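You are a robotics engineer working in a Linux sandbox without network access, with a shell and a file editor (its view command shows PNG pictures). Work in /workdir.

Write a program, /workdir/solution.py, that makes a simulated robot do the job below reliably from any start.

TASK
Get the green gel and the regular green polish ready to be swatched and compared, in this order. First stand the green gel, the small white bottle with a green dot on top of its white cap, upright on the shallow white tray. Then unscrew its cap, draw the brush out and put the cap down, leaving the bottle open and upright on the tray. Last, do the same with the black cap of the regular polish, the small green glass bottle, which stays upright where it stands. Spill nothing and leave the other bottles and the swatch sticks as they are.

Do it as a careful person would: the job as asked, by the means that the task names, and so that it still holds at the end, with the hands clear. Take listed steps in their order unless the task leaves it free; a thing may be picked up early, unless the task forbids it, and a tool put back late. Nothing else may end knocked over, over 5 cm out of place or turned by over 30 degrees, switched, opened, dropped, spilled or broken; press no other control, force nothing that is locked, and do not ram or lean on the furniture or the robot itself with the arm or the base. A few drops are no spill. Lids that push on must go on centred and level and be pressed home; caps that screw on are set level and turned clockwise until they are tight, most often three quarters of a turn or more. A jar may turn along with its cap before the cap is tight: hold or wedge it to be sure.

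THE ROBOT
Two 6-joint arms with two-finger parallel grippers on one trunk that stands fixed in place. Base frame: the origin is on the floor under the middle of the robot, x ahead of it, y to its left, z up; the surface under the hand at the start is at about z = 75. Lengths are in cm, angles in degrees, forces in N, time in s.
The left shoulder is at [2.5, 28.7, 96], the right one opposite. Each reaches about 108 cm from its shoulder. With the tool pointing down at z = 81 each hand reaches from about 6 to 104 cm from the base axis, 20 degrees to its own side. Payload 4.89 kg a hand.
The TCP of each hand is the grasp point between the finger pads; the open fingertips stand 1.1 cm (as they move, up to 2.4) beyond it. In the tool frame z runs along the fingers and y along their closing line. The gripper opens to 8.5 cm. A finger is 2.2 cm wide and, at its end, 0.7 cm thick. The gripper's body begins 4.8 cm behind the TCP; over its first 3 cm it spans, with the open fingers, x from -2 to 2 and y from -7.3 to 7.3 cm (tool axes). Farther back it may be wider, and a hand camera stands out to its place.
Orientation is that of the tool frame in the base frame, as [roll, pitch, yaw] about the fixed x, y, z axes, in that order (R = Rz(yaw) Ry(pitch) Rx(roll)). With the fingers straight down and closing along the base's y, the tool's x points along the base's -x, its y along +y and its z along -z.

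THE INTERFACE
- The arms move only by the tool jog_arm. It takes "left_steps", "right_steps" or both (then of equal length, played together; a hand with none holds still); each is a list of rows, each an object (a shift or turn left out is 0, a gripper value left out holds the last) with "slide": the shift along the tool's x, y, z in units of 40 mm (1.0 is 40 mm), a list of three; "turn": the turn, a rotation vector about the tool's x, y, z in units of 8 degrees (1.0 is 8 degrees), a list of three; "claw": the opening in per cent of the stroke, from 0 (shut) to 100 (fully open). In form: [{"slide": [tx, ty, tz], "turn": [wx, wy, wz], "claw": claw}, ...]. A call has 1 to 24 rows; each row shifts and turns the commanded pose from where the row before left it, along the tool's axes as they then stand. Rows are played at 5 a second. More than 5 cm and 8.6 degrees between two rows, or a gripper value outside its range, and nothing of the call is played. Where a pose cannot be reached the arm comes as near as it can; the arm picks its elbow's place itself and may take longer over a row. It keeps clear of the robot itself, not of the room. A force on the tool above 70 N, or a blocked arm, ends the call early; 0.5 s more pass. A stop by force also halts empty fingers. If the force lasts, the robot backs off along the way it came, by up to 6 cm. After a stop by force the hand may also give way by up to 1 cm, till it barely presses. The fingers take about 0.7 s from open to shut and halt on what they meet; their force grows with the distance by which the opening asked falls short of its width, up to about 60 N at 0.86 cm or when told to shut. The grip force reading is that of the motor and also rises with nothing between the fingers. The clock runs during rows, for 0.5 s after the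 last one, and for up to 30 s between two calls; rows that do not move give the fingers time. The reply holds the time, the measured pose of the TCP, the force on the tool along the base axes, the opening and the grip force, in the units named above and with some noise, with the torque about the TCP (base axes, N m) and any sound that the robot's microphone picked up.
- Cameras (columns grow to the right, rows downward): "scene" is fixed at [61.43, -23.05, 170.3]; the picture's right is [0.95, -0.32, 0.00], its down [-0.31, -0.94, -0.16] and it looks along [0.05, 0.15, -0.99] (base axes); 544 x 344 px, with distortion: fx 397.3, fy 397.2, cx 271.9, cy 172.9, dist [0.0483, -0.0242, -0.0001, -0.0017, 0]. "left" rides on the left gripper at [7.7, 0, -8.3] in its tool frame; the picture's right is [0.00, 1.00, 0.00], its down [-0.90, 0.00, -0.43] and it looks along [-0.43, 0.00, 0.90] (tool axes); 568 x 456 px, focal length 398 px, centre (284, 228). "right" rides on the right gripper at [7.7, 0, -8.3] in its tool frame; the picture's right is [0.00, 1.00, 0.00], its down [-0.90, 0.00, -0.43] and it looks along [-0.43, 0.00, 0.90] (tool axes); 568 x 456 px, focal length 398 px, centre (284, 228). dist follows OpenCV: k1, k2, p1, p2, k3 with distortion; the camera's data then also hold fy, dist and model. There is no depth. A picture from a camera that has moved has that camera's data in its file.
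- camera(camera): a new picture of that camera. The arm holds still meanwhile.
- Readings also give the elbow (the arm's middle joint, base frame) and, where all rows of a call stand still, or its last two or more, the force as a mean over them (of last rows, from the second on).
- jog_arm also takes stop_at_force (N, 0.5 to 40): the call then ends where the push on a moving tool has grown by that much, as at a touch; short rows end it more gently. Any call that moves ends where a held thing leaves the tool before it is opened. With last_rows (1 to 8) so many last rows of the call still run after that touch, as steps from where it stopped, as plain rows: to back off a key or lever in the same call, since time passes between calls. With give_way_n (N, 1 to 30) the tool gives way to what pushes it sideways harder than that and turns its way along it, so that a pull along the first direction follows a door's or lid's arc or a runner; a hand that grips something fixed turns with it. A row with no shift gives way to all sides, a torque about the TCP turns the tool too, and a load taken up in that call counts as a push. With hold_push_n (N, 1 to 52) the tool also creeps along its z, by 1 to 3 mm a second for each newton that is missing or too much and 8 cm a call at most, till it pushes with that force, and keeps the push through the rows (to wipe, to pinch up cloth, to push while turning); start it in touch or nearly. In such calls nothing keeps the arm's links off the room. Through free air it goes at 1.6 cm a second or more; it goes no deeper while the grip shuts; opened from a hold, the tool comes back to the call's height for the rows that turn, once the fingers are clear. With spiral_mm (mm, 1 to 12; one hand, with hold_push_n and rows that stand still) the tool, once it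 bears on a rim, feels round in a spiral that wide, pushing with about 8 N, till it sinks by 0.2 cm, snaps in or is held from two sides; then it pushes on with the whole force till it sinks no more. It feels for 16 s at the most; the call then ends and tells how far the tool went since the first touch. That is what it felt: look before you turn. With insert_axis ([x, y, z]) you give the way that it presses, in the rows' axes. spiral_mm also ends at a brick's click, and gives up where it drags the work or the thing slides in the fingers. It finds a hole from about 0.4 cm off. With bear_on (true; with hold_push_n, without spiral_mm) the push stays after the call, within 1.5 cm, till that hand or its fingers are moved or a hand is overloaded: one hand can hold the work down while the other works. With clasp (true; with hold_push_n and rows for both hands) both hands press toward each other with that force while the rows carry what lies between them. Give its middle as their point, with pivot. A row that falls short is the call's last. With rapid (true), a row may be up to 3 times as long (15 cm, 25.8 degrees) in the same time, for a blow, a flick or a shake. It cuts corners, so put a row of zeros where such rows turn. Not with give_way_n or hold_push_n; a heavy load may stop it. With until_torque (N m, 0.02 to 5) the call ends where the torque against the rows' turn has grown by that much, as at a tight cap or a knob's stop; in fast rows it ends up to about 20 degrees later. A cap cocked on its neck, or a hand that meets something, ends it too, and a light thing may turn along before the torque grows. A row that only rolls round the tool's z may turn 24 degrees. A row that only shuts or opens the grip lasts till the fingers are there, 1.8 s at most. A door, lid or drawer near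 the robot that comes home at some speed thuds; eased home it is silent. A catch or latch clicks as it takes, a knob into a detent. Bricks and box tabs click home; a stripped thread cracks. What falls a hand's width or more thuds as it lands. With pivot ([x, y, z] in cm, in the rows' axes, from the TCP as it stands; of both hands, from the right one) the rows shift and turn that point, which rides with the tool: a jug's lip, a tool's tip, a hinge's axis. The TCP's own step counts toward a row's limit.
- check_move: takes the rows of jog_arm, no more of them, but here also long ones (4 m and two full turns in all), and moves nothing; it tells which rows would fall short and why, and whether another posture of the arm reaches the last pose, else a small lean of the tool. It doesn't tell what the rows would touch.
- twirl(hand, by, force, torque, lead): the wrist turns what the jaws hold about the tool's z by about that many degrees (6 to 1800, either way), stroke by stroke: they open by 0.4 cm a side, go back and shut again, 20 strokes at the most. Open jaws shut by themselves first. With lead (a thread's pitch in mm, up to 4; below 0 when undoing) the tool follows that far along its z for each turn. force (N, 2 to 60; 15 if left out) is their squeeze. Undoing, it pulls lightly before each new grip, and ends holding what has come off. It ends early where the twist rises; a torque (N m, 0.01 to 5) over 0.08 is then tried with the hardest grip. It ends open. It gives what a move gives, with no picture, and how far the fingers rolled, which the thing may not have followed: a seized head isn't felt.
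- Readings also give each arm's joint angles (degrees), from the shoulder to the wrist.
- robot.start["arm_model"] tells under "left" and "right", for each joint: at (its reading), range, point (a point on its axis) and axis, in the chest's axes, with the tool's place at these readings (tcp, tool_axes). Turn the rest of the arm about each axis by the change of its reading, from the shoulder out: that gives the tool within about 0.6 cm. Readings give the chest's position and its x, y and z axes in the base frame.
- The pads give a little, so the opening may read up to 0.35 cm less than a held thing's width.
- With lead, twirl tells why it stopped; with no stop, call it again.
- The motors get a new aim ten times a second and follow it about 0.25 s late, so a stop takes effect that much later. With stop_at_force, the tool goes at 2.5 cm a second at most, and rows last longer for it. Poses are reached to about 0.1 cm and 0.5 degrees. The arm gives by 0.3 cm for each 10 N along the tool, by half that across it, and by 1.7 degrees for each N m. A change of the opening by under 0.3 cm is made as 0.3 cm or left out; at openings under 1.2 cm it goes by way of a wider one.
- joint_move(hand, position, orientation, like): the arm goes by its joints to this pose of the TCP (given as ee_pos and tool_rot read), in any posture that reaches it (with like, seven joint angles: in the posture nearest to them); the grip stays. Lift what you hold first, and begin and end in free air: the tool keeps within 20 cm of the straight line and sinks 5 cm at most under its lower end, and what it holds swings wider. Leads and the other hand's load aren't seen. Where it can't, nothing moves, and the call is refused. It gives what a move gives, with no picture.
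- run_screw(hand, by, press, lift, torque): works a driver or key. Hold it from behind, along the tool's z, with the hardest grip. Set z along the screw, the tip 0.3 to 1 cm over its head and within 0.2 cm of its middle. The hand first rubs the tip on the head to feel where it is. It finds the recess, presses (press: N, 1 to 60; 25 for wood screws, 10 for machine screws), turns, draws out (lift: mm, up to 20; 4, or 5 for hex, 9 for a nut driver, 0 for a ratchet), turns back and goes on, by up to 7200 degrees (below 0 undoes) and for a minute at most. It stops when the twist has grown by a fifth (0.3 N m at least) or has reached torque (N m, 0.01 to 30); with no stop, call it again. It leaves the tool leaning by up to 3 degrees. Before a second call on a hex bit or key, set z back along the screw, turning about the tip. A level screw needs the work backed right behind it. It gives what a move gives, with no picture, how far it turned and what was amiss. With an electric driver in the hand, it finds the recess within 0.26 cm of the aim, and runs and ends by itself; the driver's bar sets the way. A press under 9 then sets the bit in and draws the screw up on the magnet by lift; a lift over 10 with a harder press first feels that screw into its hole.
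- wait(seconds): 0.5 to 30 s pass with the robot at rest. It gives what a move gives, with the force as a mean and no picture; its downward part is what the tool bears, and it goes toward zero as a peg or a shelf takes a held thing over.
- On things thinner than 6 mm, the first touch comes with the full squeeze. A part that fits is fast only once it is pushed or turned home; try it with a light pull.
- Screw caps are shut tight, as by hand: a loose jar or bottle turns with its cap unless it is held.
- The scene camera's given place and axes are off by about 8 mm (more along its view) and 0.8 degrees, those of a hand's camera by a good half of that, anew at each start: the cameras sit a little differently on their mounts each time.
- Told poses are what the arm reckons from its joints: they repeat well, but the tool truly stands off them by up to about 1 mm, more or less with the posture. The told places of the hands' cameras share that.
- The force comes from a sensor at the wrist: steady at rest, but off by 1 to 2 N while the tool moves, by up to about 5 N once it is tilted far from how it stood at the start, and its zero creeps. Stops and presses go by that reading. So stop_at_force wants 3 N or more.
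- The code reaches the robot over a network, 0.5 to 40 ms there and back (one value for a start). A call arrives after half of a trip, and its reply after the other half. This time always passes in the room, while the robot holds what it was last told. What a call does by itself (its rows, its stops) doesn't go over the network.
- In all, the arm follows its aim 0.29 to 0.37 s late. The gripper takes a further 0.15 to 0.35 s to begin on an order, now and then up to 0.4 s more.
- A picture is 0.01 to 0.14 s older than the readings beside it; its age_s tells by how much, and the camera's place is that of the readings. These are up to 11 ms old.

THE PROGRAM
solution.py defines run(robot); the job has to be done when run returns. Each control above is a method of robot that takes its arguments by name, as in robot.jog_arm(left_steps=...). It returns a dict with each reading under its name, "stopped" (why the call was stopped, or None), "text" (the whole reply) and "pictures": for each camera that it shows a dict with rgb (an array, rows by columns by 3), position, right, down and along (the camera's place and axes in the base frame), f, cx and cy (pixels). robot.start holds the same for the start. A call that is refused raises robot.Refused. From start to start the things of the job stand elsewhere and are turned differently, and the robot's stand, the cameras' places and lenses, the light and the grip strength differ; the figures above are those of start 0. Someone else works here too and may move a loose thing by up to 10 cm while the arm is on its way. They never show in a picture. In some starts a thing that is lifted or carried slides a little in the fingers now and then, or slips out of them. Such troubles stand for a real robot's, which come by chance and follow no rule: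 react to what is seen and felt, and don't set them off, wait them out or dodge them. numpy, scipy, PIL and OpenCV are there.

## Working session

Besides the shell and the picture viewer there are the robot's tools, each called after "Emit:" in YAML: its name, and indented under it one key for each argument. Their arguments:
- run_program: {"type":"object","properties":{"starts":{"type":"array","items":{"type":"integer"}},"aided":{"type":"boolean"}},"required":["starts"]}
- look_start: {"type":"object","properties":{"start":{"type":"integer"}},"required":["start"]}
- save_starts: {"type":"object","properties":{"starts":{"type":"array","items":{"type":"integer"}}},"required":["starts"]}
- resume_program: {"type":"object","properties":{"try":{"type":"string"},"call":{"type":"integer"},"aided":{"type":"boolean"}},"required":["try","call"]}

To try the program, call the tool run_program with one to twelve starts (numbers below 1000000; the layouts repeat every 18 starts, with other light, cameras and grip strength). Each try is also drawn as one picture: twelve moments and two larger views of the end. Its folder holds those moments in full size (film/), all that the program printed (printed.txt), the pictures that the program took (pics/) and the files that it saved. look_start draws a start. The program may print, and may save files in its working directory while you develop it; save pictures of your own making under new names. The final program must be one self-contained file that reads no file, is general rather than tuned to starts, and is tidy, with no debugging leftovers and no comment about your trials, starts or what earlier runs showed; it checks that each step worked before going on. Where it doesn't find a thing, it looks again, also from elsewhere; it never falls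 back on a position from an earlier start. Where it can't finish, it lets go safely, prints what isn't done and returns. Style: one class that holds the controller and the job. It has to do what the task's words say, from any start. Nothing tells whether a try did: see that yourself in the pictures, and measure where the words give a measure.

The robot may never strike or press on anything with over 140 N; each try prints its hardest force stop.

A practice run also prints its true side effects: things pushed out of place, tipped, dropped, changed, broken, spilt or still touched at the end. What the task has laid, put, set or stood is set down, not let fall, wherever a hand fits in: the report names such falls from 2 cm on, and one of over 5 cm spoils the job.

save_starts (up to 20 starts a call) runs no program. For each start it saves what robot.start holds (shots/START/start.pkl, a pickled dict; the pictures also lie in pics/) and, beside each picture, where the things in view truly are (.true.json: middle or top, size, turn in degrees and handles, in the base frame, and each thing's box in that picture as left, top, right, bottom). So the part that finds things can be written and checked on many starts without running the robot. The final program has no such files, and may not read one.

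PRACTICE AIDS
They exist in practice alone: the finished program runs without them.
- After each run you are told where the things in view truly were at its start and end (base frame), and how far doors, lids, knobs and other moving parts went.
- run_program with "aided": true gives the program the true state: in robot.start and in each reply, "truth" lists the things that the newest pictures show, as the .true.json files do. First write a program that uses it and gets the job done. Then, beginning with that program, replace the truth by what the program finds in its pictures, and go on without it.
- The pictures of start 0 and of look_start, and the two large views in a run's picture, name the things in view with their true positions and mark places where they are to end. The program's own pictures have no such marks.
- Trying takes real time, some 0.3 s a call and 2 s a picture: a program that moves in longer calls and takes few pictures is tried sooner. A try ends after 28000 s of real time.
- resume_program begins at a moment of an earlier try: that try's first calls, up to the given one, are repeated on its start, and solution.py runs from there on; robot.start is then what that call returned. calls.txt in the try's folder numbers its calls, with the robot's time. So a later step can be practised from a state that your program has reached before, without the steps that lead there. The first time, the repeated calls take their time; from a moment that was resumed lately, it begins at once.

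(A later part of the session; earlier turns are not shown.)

View /workdir/dev/s.png

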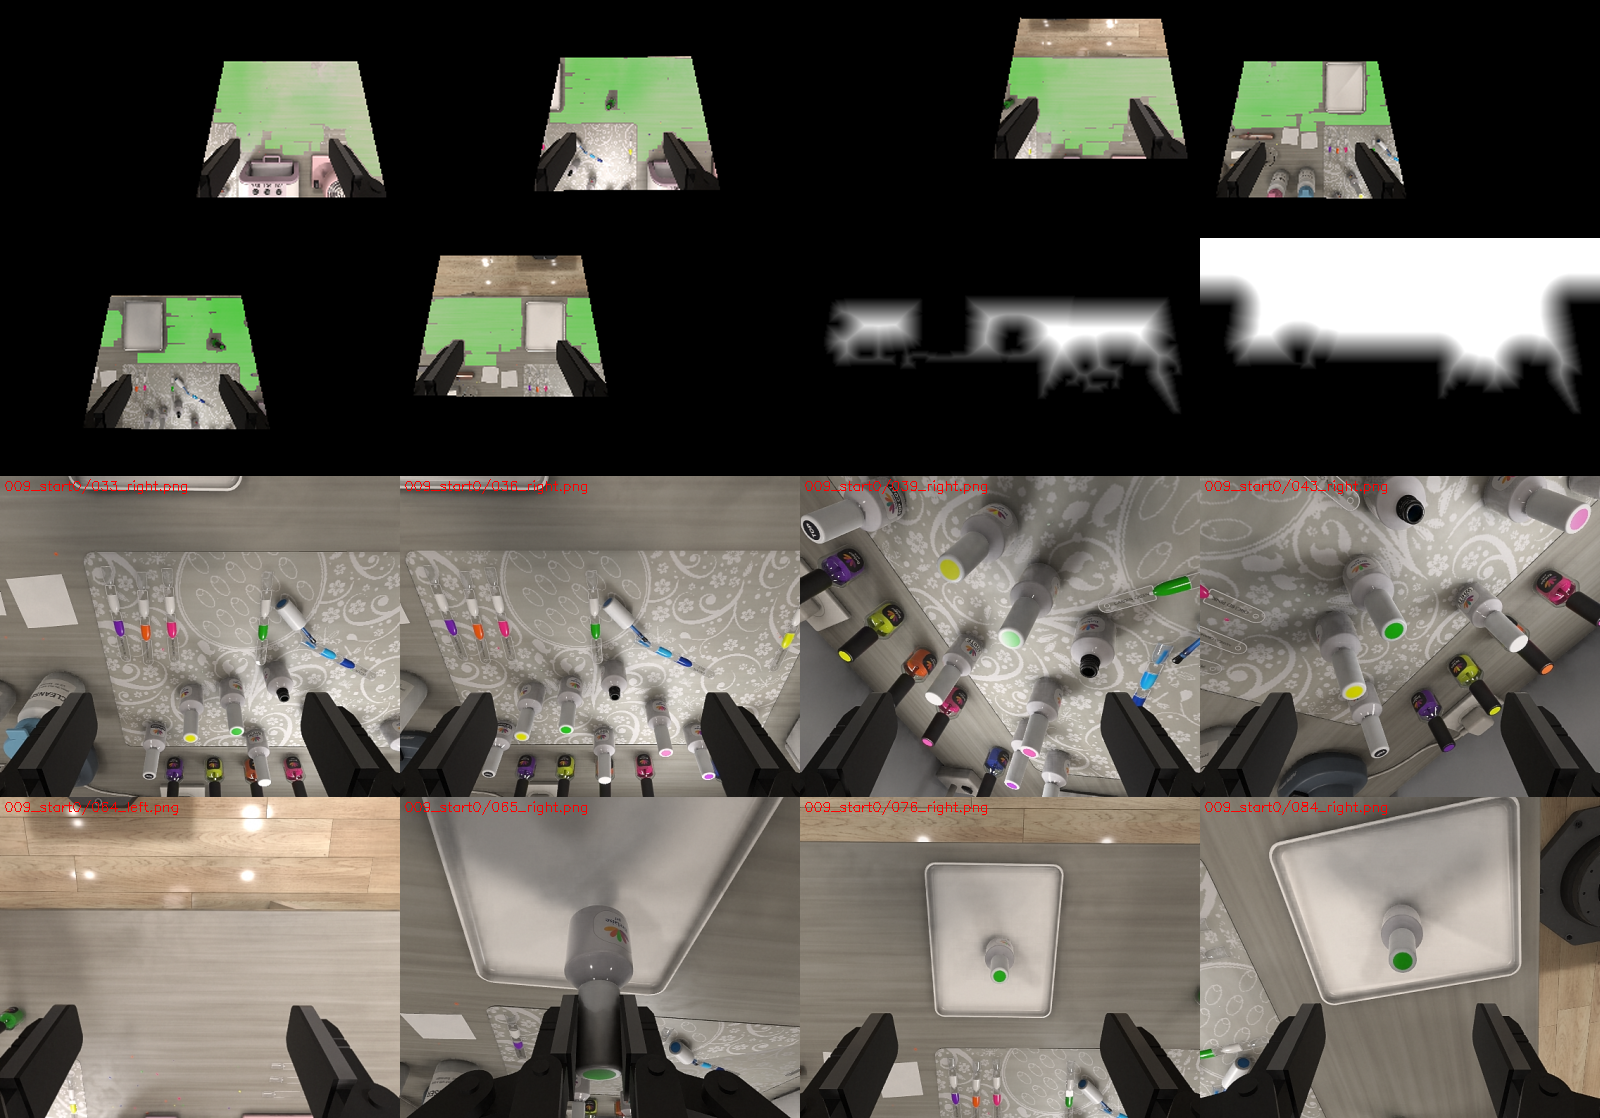

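View /workdir/runs/009_start0/film.png

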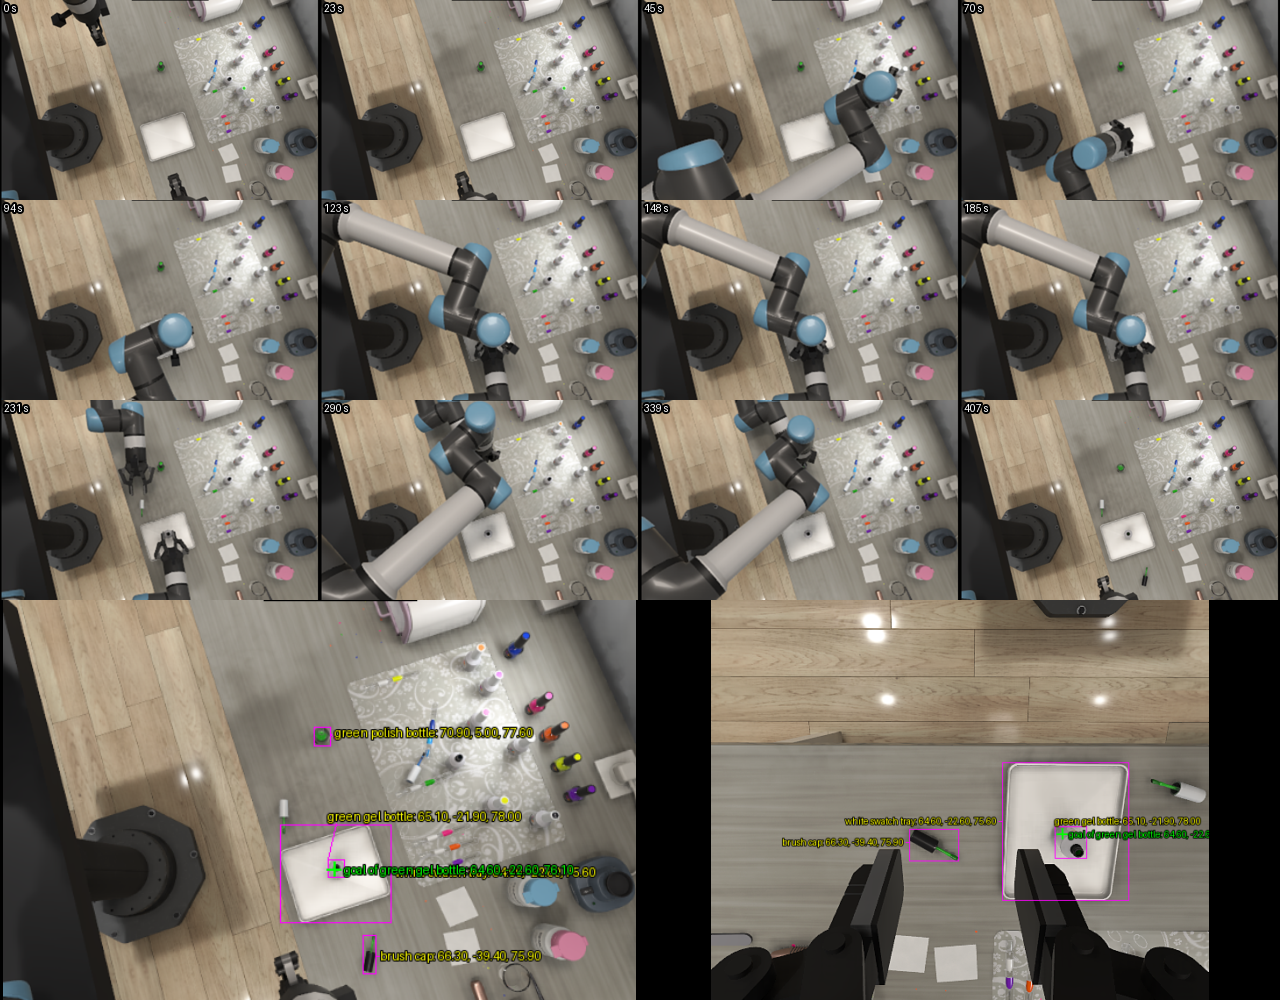

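```bash
cd /workdir && wc -l core.py && cat core.py
```

```text
786 core.py
"""Stand the green gel on the swatch tray, then open it and the green polish.

One hand holds a bottle from the side while the other unscrews its cap from above, draws the
brush out and lays the cap on bare table. Lengths are in cm and angles in degrees.
"""
import itertools

import cv2
import numpy as np
from scipy import ndimage
from scipy.optimize import least_squares
from scipy.spatial.transform import Rotation

HANDS = ("left", "right")
OTHER = {"left": "right", "right": "left"}
SIDE = {"left": 1, "right": -1}
UP = np.array([0.0, 0.0, 1.0])
STROKE = 8.5

# The table and the things on it; heights of a bottle count from its foot.
TABLE = 75.0
TRAY_SIZE, TRAY_RIM, TRAY_FLOOR = np.array([19.0, 15.0]), 1.2, 0.2
BODY_RADIUS, NECK_TOP, CAP_TOP, CAP_RADIUS, DOT_RADIUS = 1.65, 5.2, 7.7, 0.92, 0.61
CAP_LENGTH, PITCH = 7.0, 0.27
CLUTTER_HEIGHT = 10.5

# The grid of the table map.
CELL = 0.5
GRID_X, GRID_Y = np.arange(30, 125, CELL), np.arange(-80, 80, CELL)

# How the hands take hold.
HOLD_DIP, HOLD_HEIGHT, HOLD_REACH = 26, 2.2, 1.2
TWIST_HEIGHT, TWIST_SWING = 7.9, 45
PICK_HEIGHT, PICK_REACH, CARRY_HEIGHT = 6.3, 0.8, 2.6
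LAY_DIP, LAY_HEIGHT = 20.5, 2.82

# The gripper as balls (x, y, z, radius) in the tool frame: fingers, links, side box and camera.
GRIPPER = np.array(
    [(x, y, z, r) for y in (-1, 1) for x, y, z, r in (
        (0, 3.2 * y, 1.0, 1.3), (0, 5.0 * y, -3.5, 1.8), (0, 5.6 * y, -8.0, 1.8),
        (-5.3, 1.2 * y, -8.8, 0.4), (-5.3, 1.2 * y, -12.3, 0.4))]
    + [(0, 0, -7.0, 2.2), (8.2, 0, -10.2, 1.9)])
HELD_CAP = np.array([(0, 0, 3.0, 1.0), (0, 0, 6.8, 0.5)])


class NailJob:
    """The controller and the job. A step that cannot go on raises RuntimeError."""

    def __init__(self, robot):
        self.robot = robot
        self.state = dict(robot.start)
        self.arms = {hand: self.measure_arm(hand) for hand in HANDS}
        self.load = {hand: np.empty((0, 4)) for hand in HANDS}
        self.mount = {camera: np.zeros(6) for camera in HANDS + ("scene",)}
        self.sightings = []
        self.tray = None
        self.foot = {}
        self.caps = {}
        self.opened = set()
        self.bare_room = None
        self.clutter_room = None

    # ------------------------------------------------------------------ poses

    @staticmethod
    def level(heading):
        """The level unit vector of a heading."""
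        return np.array([np.cos(np.radians(heading)), np.sin(np.radians(heading)), 0.0])

    @staticmethod
    def bearing(vector):
        return np.degrees(np.arctan2(vector[1], vector[0]))

    def facing(self, heading, dip, roll=0):
        """Tool axes that point along a heading, dipped below level.

        At roll 0 the camera is under or behind the hand, at roll 180 on top of it.
        """
        z = np.cos(np.radians(dip)) * self.level(heading) - np.sin(np.radians(dip)) * UP
        y = self.level(heading + 90)
        spin = Rotation.from_euler("z", roll, degrees=True).as_matrix()
        return np.column_stack([np.cross(y, z), y, z]) @ spin

    def encode(self, place, axes):
        """A pose as place, lean from the vertical and yaw, in which paths run straight."""
        hinge = np.cross(-UP, axes[:, 2])
        sine = np.linalg.norm(hinge)
        lean = hinge * np.degrees(np.arctan2(sine, -axes[2, 2])) / max(sine, 1e-9)
        yaw = self.bearing(Rotation.from_rotvec(-lean, degrees=True).apply(axes[:, 0]))
        return np.r_[place, lean[:2], yaw]

    def decode(self, code):
        x = self.level(code[5])
        upright = np.column_stack([x, np.cross(-UP, x), -UP])
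        return code[:3], Rotation.from_rotvec([*code[3:5], 0], degrees=True).as_matrix() @ upright

    def path(self, codes, step, turn):
        """Poses through the encoded ones, no more than step and turn apart."""
        poses = []
        for start, end in zip(codes, codes[1:]):
            change = end - start
            size = max(np.linalg.norm(change[:3]) / step,
                       np.hypot(np.linalg.norm(change[3:5]) * 1.2, change[5] * 1.2) / turn)
            count = int(np.ceil(size - 1e-6))
            poses += [self.decode(start + change * (i + 1) / count) for i in range(count)]
        return poses

    # ------------------------------------------------------------- controller

    def pose(self, hand):
        axes = Rotation.from_euler("xyz", self.state[f"{hand}_tool_rot"], degrees=True)
        return np.array(self.state[f"{hand}_ee_pos"], float), axes.as_matrix()

    def gap(self, hand):
        return self.state[f"{hand}_finger_gap"]

    def force(self, hand):
        return np.array(self.state.get(f"{hand}_mean force", self.state[f"{hand}_force"]))

    @staticmethod
    def rows(poses):
        """The rows of jog_arm that lead from the first pose through the others."""
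        return [{"slide": (axes.T @ (goal - place) / 4).tolist(),
                 "turn": (Rotation.from_matrix(axes.T @ turned).as_rotvec(degrees=True) / 8).tolist()}
                for (place, axes), (goal, turned) in zip(poses, poses[1:])]

    def jog(self, hand, rows, **options):
        """Play rows; False if the robot stopped them early."""
        for first in range(0, len(rows), 24):
            self.state = self.robot.jog_arm(**{f"{hand}_steps": rows[first:first + 24]}, **options)
            if self.state["stopped"]:
                return False
        return True

    def grip(self, hand, gap):
        self.jog(hand, [{"claw": 100 * gap / STROKE}])
        self.jog(hand, [{}, {}, {}])

    def follow(self, hand, poses, **options):
        """Go through poses and come to rest; False if stopped or left short of the last."""
        if not self.jog(hand, self.rows([self.pose(hand)] + poses) + [{}], **options):
            return False
        return not poses or np.linalg.norm(self.pose(hand)[0] - poses[-1][0]) < 1.0

    def move(self, hand, place, axes=None, step=2.0, **options):
        """Go straight to a pose near by."""
        start = self.encode(*self.pose(hand))
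        goal = self.encode(place, self.pose(hand)[1] if axes is None else axes)
        goal[5] = start[5] + (goal[5] - start[5] + 180) % 360 - 180
        return self.follow(hand, self.path([start, goal], step, 8), **options)

    def shift(self, hand, by, step=1.0, **options):
        return self.move(hand, self.pose(hand)[0] + by, step=step, **options)

    def route(self, hand, start, goal):
        """Encoded waypoints between two poses that keep clear of everything, or None."""
        first, last = self.encode(*start), self.encode(*goal)
        wanted = min(2.0, self.room(hand, [start]) - 0.3, self.room(hand, [goal]) - 0.3)
        if not np.isfinite(wanted):
            return None
        last[5] = first[5] + (last[5] - first[5] + 180) % 360 - 180
        higher = max(first[2], last[2])
        for height, upright, wrap in itertools.product(
                (None, higher, higher + 5, max(higher + 10, TABLE + 25)), (None, 0.5, 0, 1), (0, 360)):
            end = last - np.r_[np.zeros(5), wrap * np.sign(last[5] - first[5])]
            raised = [np.r_[code[:2], code[2] if height is None else height, code[3:]]
                      for code in (first, end)]
            if upright is not None:
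                middle = (raised[0] + upright * (raised[1] - raised[0])) * [1, 1, 1, 0, 0, 1]
                raised.insert(1, middle)
            codes = [first] + raised + [end]
            poses = [start] + self.path(codes, 3, 15)
            if self.room(hand, poses, wanted) >= wanted:
                return codes
        return None

    def travel(self, hand, place, axes, step=4.0):
        """Go to a pose in free air by a clear route; False if there is none or it was cut short."""
        codes = self.route(hand, self.pose(hand), (np.asarray(place, float), axes))
        return codes is not None and self.follow(hand, self.path(codes, step, 8))

    def park(self, hand):
        if not self.travel(hand, [54, 36 * SIDE[hand], TABLE + 35], self.facing(0, 100)):
            raise RuntimeError(f"the {hand} hand cannot get out of the way")

    # ------------------------------------------------------ reach and clearance

    def measure_arm(self, hand):
        """The arm's base and link lengths, from its model."""
        model = self.state["arm_model"][hand]
        chest = np.array(self.state["chest position"])
        base, shoulder, _, elbow, wrist, knuckle, _ = np.array(model["point"]) + chest
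        across, tool = np.array(model["axis"][1]), np.array(model["tool_axes"][2])
        to_tcp = np.array(model["tcp"]) + chest - knuckle
        return {"base": base, "side": (knuckle - base) @ across,
                "upper": np.linalg.norm(np.cross(elbow - shoulder, across)),
                "fore": np.linalg.norm(np.cross(wrist - elbow, across)),
                "link": np.linalg.norm(np.cross(to_tcp, tool)), "hand": to_tcp @ tool}

    def links(self, hand, place, axes, slack=1.0):
        """The arm at a tool pose as balls, and the roll of its last joint; None if out of reach."""
        arm, tool = self.arms[hand], axes[:, 2]
        base, upper, fore = arm["base"], arm["upper"], arm["fore"]
        hub = place - arm["hand"] * tool
        distance = np.linalg.norm((hub - base)[:2])
        if distance < 25:
            return None
        swing = self.bearing(hub - base) - np.degrees(np.arcsin(arm["side"] / distance))
        ahead, across = self.level(swing), self.level(swing + 90)
        link = np.cross(tool, across)
        if np.linalg.norm(link) < 0.28 * slack:
            return None
        link /= np.linalg.norm(link)
        offset = arm["side"] * across
        knuckle = hub - arm["link"] * link
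        wrist = knuckle - offset
        span = np.linalg.norm(wrist - base)
        if not 25 < span < upper + fore - slack:
            return None
        rise = (np.arcsin((wrist - base)[2] / span)
                + np.arccos((upper ** 2 + span ** 2 - fore ** 2) / (2 * upper * span)))
        elbow = base + upper * (np.cos(rise) * ahead + np.sin(rise) * UP)
        bones = ((base + offset, elbow + offset, 6.0, 6), (elbow, wrist, 4.5, 8),
                 (wrist - 0.15 * offset, knuckle, 4.5, 4), (knuckle - 2 * link, hub, 4.5, 4),
                 (hub - 2 * tool, place - 13 * tool, 4.2, 4))
        balls = [np.c_[np.linspace(start, end, count), np.full(count, radius)]
                 for start, end, radius, count in bones]
        return np.vstack(balls), np.degrees(np.arctan2(axes[:, 1] @ link, -axes[:, 0] @ link))

    def gripper(self, hand, place, axes):
        balls = np.vstack([GRIPPER, self.load[hand]])
        return np.c_[place + balls[:, :3] @ axes.T, balls[:, 3]]

    @staticmethod
    def apart(balls, others):
        """The smallest gap between two sets of balls."""
        between = np.linalg.norm(balls[:, None, :3] - others[None, :, :3], axis=-1)
        return (between - balls[:, None, 3] - others[None, :, 3]).min()

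    @staticmethod
    def read_map(grid, points):
        cells = (np.atleast_2d(points)[:, :2] - [GRID_X[0], GRID_Y[0]]) / CELL
        return ndimage.map_coordinates(grid, cells.T, order=1, mode="nearest")

    def outside_tray(self, points):
        """How far points lie outside the tray's outline; below zero inside it."""
        middle, turn = self.tray
        sides = np.column_stack([self.level(turn)[:2], self.level(turn + 90)[:2]])
        excess = np.abs((np.atleast_2d(points)[:, :2] - middle) @ sides) - TRAY_SIZE / 2
        return np.linalg.norm(np.maximum(excess, 0), axis=1) + np.minimum(excess.max(1), 0)

    def room_of(self, balls, skip=None):
        """The smallest gap between balls and the things on the table, but for the bottle skip."""
        def around(spot, radius):
            return np.linalg.norm(balls[:, :2] - spot[:2], axis=1) - radius

        things = [(around(foot, BODY_RADIUS), NECK_TOP + 0.2 if name in self.opened else CAP_TOP + 0.2)
                  for name, foot in self.foot.items() if name != skip]
        things += [(around(spot, CAP_LENGTH / 2), 2 * CAP_RADIUS) for spot in self.caps.values()]
        if self.clutter_room is not None:
            things.append((self.read_map(self.clutter_room, balls), CLUTTER_HEIGHT))
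        gaps = [np.hypot(np.maximum(beside, 0), np.maximum(balls[:, 2] - TABLE - height, 0)) - balls[:, 3]
                for beside, height in things]
        return np.min(gaps) if gaps else np.inf

    def room(self, hand, poses, enough=-np.inf, skip=None, partner=None):
        """The smallest gap that an arm keeps along poses; minus infinity where it cannot follow."""
        other = OTHER[hand]
        partner = partner or self.pose(other)
        partner_links = self.links(other, *partner, slack=0)
        partner_grip = self.gripper(other, *partner)
        least, last_roll = np.inf, None
        for place, axes in poses:
            reached = self.links(hand, place, axes)
            if reached is None:
                return -np.inf
            links, roll = reached
            if abs(roll) > 170 or (last_roll is not None and abs(roll - last_roll) > 120):
                return -np.inf
            last_roll = roll
            balls = np.vstack([links, self.gripper(hand, place, axes)])
            gaps = [least, (links[:, 2] - links[:, 3]).min() - TABLE, self.room_of(balls, skip)]
            if partner_links is not None:
                gaps.append(self.apart(balls, partner_links[0]))
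            if skip is None:
                gaps.append(self.apart(balls, partner_grip))
            least = min(gaps)
            if least < enough:
< truncated lines 301-484 >
...cells[..., 0] < np.minimum(edge, 60) + 3)
        for spot in [*self.foot.values(), *self.caps.values()]:
            known |= np.linalg.norm(cells[..., :2] - spot[:2], axis=-1) < 6
        clutter = ndimage.binary_opening(~known, np.ones((4, 4)))
        self.bare_room = ndimage.distance_transform_edt(np.pad(bare, 1))[1:-1, 1:-1] * CELL
        self.clutter_room = ndimage.distance_transform_edt(~clutter) * CELL

    def find_tray(self, views):
        for view in views:
            score, middle, turn = self.tray_in(view, (65, -5), 45, range(0, 180, 5), 0.5)
            if score > 0.6:
                self.tray = (middle, turn)
                self.check_tray([view for view in views if view["camera"] in HANDS], 4)
                return
        raise RuntimeError("the tray is not to be seen")

    def check_tray(self, views, reach):
        """Bring the tray's place up to date from pictures; False if none shows it."""
        middle, turn = self.tray
        turns = np.arange(-6, 7, 2) + turn if reach < 5 else range(0, 180, 4)
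        score, middle, turn = max((self.tray_in(view, middle, reach, turns, 0.25) for view in views),
                                  key=lambda match: match[0])
        if score > 0.5:
            self.tray = (middle, turn)
        return score > 0.5

    def floor_under(self, spot):
        return TABLE + (TRAY_FLOOR if self.outside_tray(spot)[0] < 0 else 0.05)

    def search(self, name):
        """Look for a closed, upright bottle from one place after another, the likeliest first."""
        spots = [(88, -10), (66, 10), (62, -15), (95, -20), (92, 8), (75, -30), (70, 30), (100, -8)]
        if name in self.foot:
            spots.insert(0, self.foot.pop(name)[:2])
        for x, y in spots:
            hand = "left" if y > 5 else "right"
            self.park(OTHER[hand])
            self.grip(hand, STROKE)
            view = self.view_from(hand, [min(x - 4, 76), y, TABLE + 24], 95 if x < 80 else 80)
            for dot in self.dots_in(view, name, TABLE + CAP_TOP) if view else []:
                self.foot[name] = np.r_[dot[:2], self.floor_under(dot)]
                return True
        return False

    def pinpoint(self, hand, name, back, axes, rolls, height=CAP_TOP):
        """Measure a bottle's place by circling the camera round it; False if it is not still there."""
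        guess = self.foot[name] + height * UP
        marks = []
        for roll in rolls:
            rolled = axes @ Rotation.from_euler("z", roll, degrees=True).as_matrix()
            if not self.travel(hand, guess - back * axes[:, 2], rolled):
                continue
            self.jog(hand, [{}, {}])
            view = self.look(hand)
            dot = self.dot_near(view, name, guess, 2.5)
            if dot is not None:
                marks.append((view, self.project(view, dot)))
        if len(marks) < 2:
            return False
        mounts, dot, misfit = self.fit_sightings(self.sightings + [(guess, marks)])
        if misfit > 5:
            return False
        self.sightings.append((guess, marks))
        self.mount.update(zip(HANDS, mounts))
        self.foot[name] = np.r_[dot[:2], self.floor_under(dot)]
        return True

    def still_there(self, hand, name, within):
        """Whether the hand's camera shows the bottle where it was; notes a new place if not."""
        dot = self.dot_near(self.look(hand), name, self.foot[name] + CAP_TOP * UP, 15)
        if dot is None:
            return False
        if np.linalg.norm((dot - self.foot[name])[:2]) < within:
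            return True
        self.foot[name] = np.r_[dot[:2], self.floor_under(dot)]
        return False

    # ---------------------------------------------------------- moving the gel

    def pick_pose(self, foot, axes):
        return foot + PICK_HEIGHT * UP - PICK_REACH * axes[:, 2], axes

    def plan_pick(self):
        """The hand and the steepest tool axes that reach the gel's cap and the tray."""
        foot, goal = self.foot["gel"], np.r_[self.tray[0], TABLE]
        for dip, hand in itertools.product((75, 65, 55, 48), ("right", "left")):
            axes = self.facing(self.bearing(foot - self.arms[hand]["base"]) - 8 * -SIDE[hand], dip)
            poses = [self.pick_pose(spot, axes) for spot in (foot, foot + 9 * UP, foot - 9 * axes[:, 2], goal)]
            if all(self.links(hand, *pose, slack=2.5) for pose in poses):
                return hand, axes
        raise RuntimeError("the gel is out of reach")

    def pick_gel(self):
        """Take the gel by its cap; the hand that holds it, or None."""
        hand, axes = self.plan_pick()
        self.park(OTHER[hand])
        self.grip(hand, STROKE)
        place = self.pick_pose(self.foot["gel"], axes)[0]
        for side in (-4, 4):
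            self.view_from(hand, [min(place[0] - 10, 80), place[1] + side, TABLE + 22], 82)
        if not self.pinpoint(hand, "gel", 8, axes, (-55, 55, 0)):
            return None
        self.grip(hand, 3.6)
        place = self.pick_pose(self.foot["gel"], axes)[0]
        self.move(hand, place - 4.5 * axes[:, 2], axes)
        if self.still_there(hand, "gel", 0.5) and self.move(hand, place, axes, 1.0, stop_at_force=5):
            self.grip(hand, 0)
            if 1.4 < self.gap(hand) < 2.2:
                return hand
            self.grip(hand, 3.6)
        self.move(hand, place - 9 * axes[:, 2], axes)
        return None

    def holds_cap(self, hand):
        self.jog(hand, [{}, {}, {}])
        return self.gap(hand) > 1.3

    def carry_gel(self, hand):
        """Carry the held gel to the middle of the tray and set it down; False if it is lost."""
        place, axes = self.pose(hand)
        foot = self.foot.pop("gel")
        grasp = place - foot
        goal = np.r_[self.tray[0], TABLE + TRAY_FLOOR]
        for spot in (foot, foot - [14, 0, 0], goal):
            self.move(hand, spot + grasp + CARRY_HEIGHT * UP, axes, 1.5)
            if not self.holds_cap(hand):
                self.foot["gel"] = np.r_[(self.pose(hand)[0] - grasp)[:2], TABLE]
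                self.shift(hand, 10 * UP)
                return False
        self.look(OTHER[hand])
        self.look(hand)
        self.move(hand, goal + grasp - 0.3 * UP, axes, 0.15, stop_at_force=3)
        self.foot["gel"] = goal
        self.grip(hand, 3.6)
        self.shift(hand, -9 * axes[:, 2], 1.5)
        return True

    def stand_gel(self):
        for _ in range(6):
            if not self.search("gel"):
                raise RuntimeError("the gel is not to be seen standing anywhere")
            if self.outside_tray(self.foot["gel"])[0] < -4:
                return
            hand = self.pick_gel()
            if hand:
                self.carry_gel(hand)
        raise RuntimeError("the gel does not get onto the tray")

    # -------------------------------------------------------- opening a bottle

    def hold_poses(self, foot, heading):
        """The holding hand's poses: above and behind the bottle, behind it, and at it."""
        axes = self.facing(heading, HOLD_DIP, 180)
        place = foot + HOLD_HEIGHT * UP - HOLD_REACH * axes[:, 2]
        back = -self.level(heading)
        return [(place + offset, axes) for offset in (7 * back + 9 * UP, 5 * back + 2 * UP, 0 * UP)]

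    def twist_poses(self, foot, heading, roll):
        """The twisting hand's poses at both ends of its stroke, at the cap and drawn up."""
        return [(foot + (TWIST_HEIGHT + lift) * UP, self.facing(heading, 90, roll + swing))
                for lift, swing in ((0, TWIST_SWING), (0, 0), (0, -TWIST_SWING), (7, 0))]

    def plan_opening(self, name):
        """The holding hand, its heading and the other hand's roll that leave the most room."""
        foot, plans = self.foot[name], []
        for holder, heading, roll in itertools.product(HANDS, range(-180, 180, 10), (0, 180)):
            hold, twist = self.hold_poses(foot, heading), self.twist_poses(foot, heading, roll)
            room = min(self.room(holder, hold[1:], skip=name, partner=twist[1]),
                       self.room(OTHER[holder], twist, skip=name, partner=hold[-1]) + 1.5)
            awkward = abs((heading + 85 * SIDE[holder] + 180) % 360 - 180)
            if room > -1.5 and awkward < 100 and self.links(holder, *hold[0]):
                plans.append((min(room, 3) - awkward / 60 - roll / 600, holder, heading, roll))
        if not plans:
            raise RuntimeError(f"the two hands cannot both reach the {name}")
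        return max(plans)[1:]

    def take_hold(self, name):
        """Hold a bottle's body from the side; the plan that was followed, or None."""
        holder, heading, roll = self.plan_opening(name)
        self.park(OTHER[holder])
        self.grip(holder, 6.5)
        outward = self.bearing(self.foot[name] - self.arms[holder]["base"])
        dip = next((dip for dip in (90, 75, 60) if self.links(
            holder, self.foot[name] + 17 * UP, self.facing(outward, dip), slack=2)), 50)
        rolls = np.array([60, 0, -60]) * SIDE[holder]
        if not self.pinpoint(holder, name, 8, self.facing(outward, dip), rolls):
            return None
        above, behind, at = self.hold_poses(self.foot[name], heading)
        if not self.travel(holder, *above):
            raise RuntimeError(f"the {holder} hand finds no way to the {name}")
        if (self.still_there(holder, name, 0.7) and self.move(holder, *behind)
                and self.still_there(holder, name, 0.6) and self.move(holder, *at, 1.0, stop_at_force=6)):
            self.grip(holder, 0)
            if abs(self.gap(holder) - 2 * BODY_RADIUS) < 0.4:
                return holder, heading, roll
            self.grip(holder, 6.5)
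        self.move(holder, *behind)
        self.move(holder, *above)
        return None

    def pull_force(self, hand, by):
        """How much harder the cap holds the hand back after a small lift."""
        before = self.force(hand)[2]
        self.jog(hand, [{"slide": [0, 0, -by / 4]}, {}, {}, {}])
        return before - self.force(hand)[2]

    def unscrew(self, hand):
        """Turn the cap stroke by stroke until a light pull lifts it; ends holding it."""
        def swing(angle, count, rise=0.0):
            return [{"turn": [0, 0, angle / count / 8], "slide": [0, 0, -rise / count / 4]}] * count

        self.jog(hand, swing(TWIST_SWING, 3))
        for _ in range(16):
            self.grip(hand, 0)
            if not 1.4 < self.gap(hand) < 2.2:
                raise RuntimeError("the fingers miss the cap")
            if not self.jog(hand, swing(-2 * TWIST_SWING, 8, PITCH * TWIST_SWING / 180) + [{}, {}, {}]):
                raise RuntimeError("the cap does not turn")
            lifted = 0.3
            if self.pull_force(hand, 0.3) < 2:
                lifted += 0.3
                if self.pull_force(hand, 0.3) < 2:
                    self.jog(hand, swing(TWIST_SWING, 6))
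                    return
            self.jog(hand, [{"slide": [0, 0, lifted / 4]}, {"claw": 100 * 3.0 / STROKE}])
            self.jog(hand, swing(2 * TWIST_SWING, 5))
        raise RuntimeError("the cap does not come off")

    def plan_laying(self, hand, name):
        """A pose that lays the held cap on bare table, and a route to just above it."""
        start = self.pose(hand)
        spots = self.lattice(GRID_X[::4], GRID_Y[::4], TABLE).reshape(-1, 3)
        free = np.minimum(self.read_map(self.bare_room, spots), self.outside_tray(spots))
        cost = np.linalg.norm(spots[:, :2] - start[0][:2], axis=1) + 4 * np.maximum(9 - free, 0)
        for other, foot in self.foot.items():
            wanted = 12 if other == name or other in self.opened else 22
            cost += 4 * np.maximum(wanted - np.linalg.norm(spots[:, :2] - foot[:2], axis=1), 0)
        for spot in self.caps.values():
            cost += 8 * np.maximum(10 - np.linalg.norm(spots[:, :2] - spot[:2], axis=1), 0)
        order = [index for index in np.argsort(cost) if free[index] > 5]
        for spot, veer in itertools.product(spots[order], (0, 15, -15, 30, -30, 50, 70)):
            heading = -SIDE[hand] * (90 + veer)
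            axes = self.facing(heading, LAY_DIP, 180)
            place = spot - 3.5 * self.level(heading) + LAY_HEIGHT * UP
            gripper = self.gripper(hand, place, axes)
            if self.outside_tray(gripper).min() > 3 and self.room(hand, [(place, axes)]) > 2:
                codes = self.route(hand, start, (place + 3 * UP, axes))
                if codes is not None:
                    return spot, (place, axes), codes
        raise RuntimeError("there is no free place for the cap")

    def lay_cap(self, hand, name):
        """Lay the held cap on the table; False if it is lost on the way."""
        spot, (place, axes), codes = self.plan_laying(hand, name)
        self.follow(hand, self.path(codes, 2, 8))
        if not self.holds_cap(hand):
            return False
        self.look(hand)
        self.move(hand, place, axes, 0.3, stop_at_force=4)
        self.grip(hand, 2.4)
        self.grip(hand, 4.0)
        self.caps[name] = spot
        self.shift(hand, 7 * UP - 2 * axes[:, 2], 1.5)
        self.look(hand)
        return True

    def open_bottle(self, name):
        for attempt in range(5):
            if (attempt or name not in self.foot) and not self.search(name):
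                raise RuntimeError(f"the {name} is not to be seen standing anywhere")
            plan = self.take_hold(name)
            if plan:
                break
        else:
            raise RuntimeError(f"the hand gets no hold of the {name}")
        holder, heading, roll = plan
        hand, axes = OTHER[holder], self.facing(heading, 90, roll)
        self.grip(hand, 3.6)
        if not self.pinpoint(hand, name, 7, axes, (-TWIST_SWING, TWIST_SWING, 0)):
            raise RuntimeError(f"the {name}'s cap is not to be seen")
        place = self.foot[name] + TWIST_HEIGHT * UP
        self.move(hand, place + 3.5 * UP, axes)
        self.move(hand, place, axes, 1.0, stop_at_force=5)
        self.unscrew(hand)
        self.shift(hand, 6 * UP, 0.6)
        self.opened.add(name)
        self.load[hand] = HELD_CAP
        self.look(holder)
        laid = self.holds_cap(hand) and self.lay_cap(hand, name)
        self.load[hand] = HELD_CAP[:0]
        self.park(hand)
        self.grip(holder, 3.8)
        self.grip(holder, 6.5)
        above, behind, _ = self.hold_poses(self.foot[name], heading)
        self.move(holder, *behind, 1.0)
        self.look(holder)
        self.move(holder, *above)
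        self.park(holder)
        if not laid:
            raise RuntimeError("cap lost")

    def run(self):
        try:
            self.survey()
            self.stand_gel()
            self.open_bottle("gel")
            self.open_bottle("polish")
            print("done")
        except (RuntimeError, self.robot.Refused) as error:
            print("not done:", error)
            self.look("scene")


def run(robot):
    NailJob(robot).run()
```

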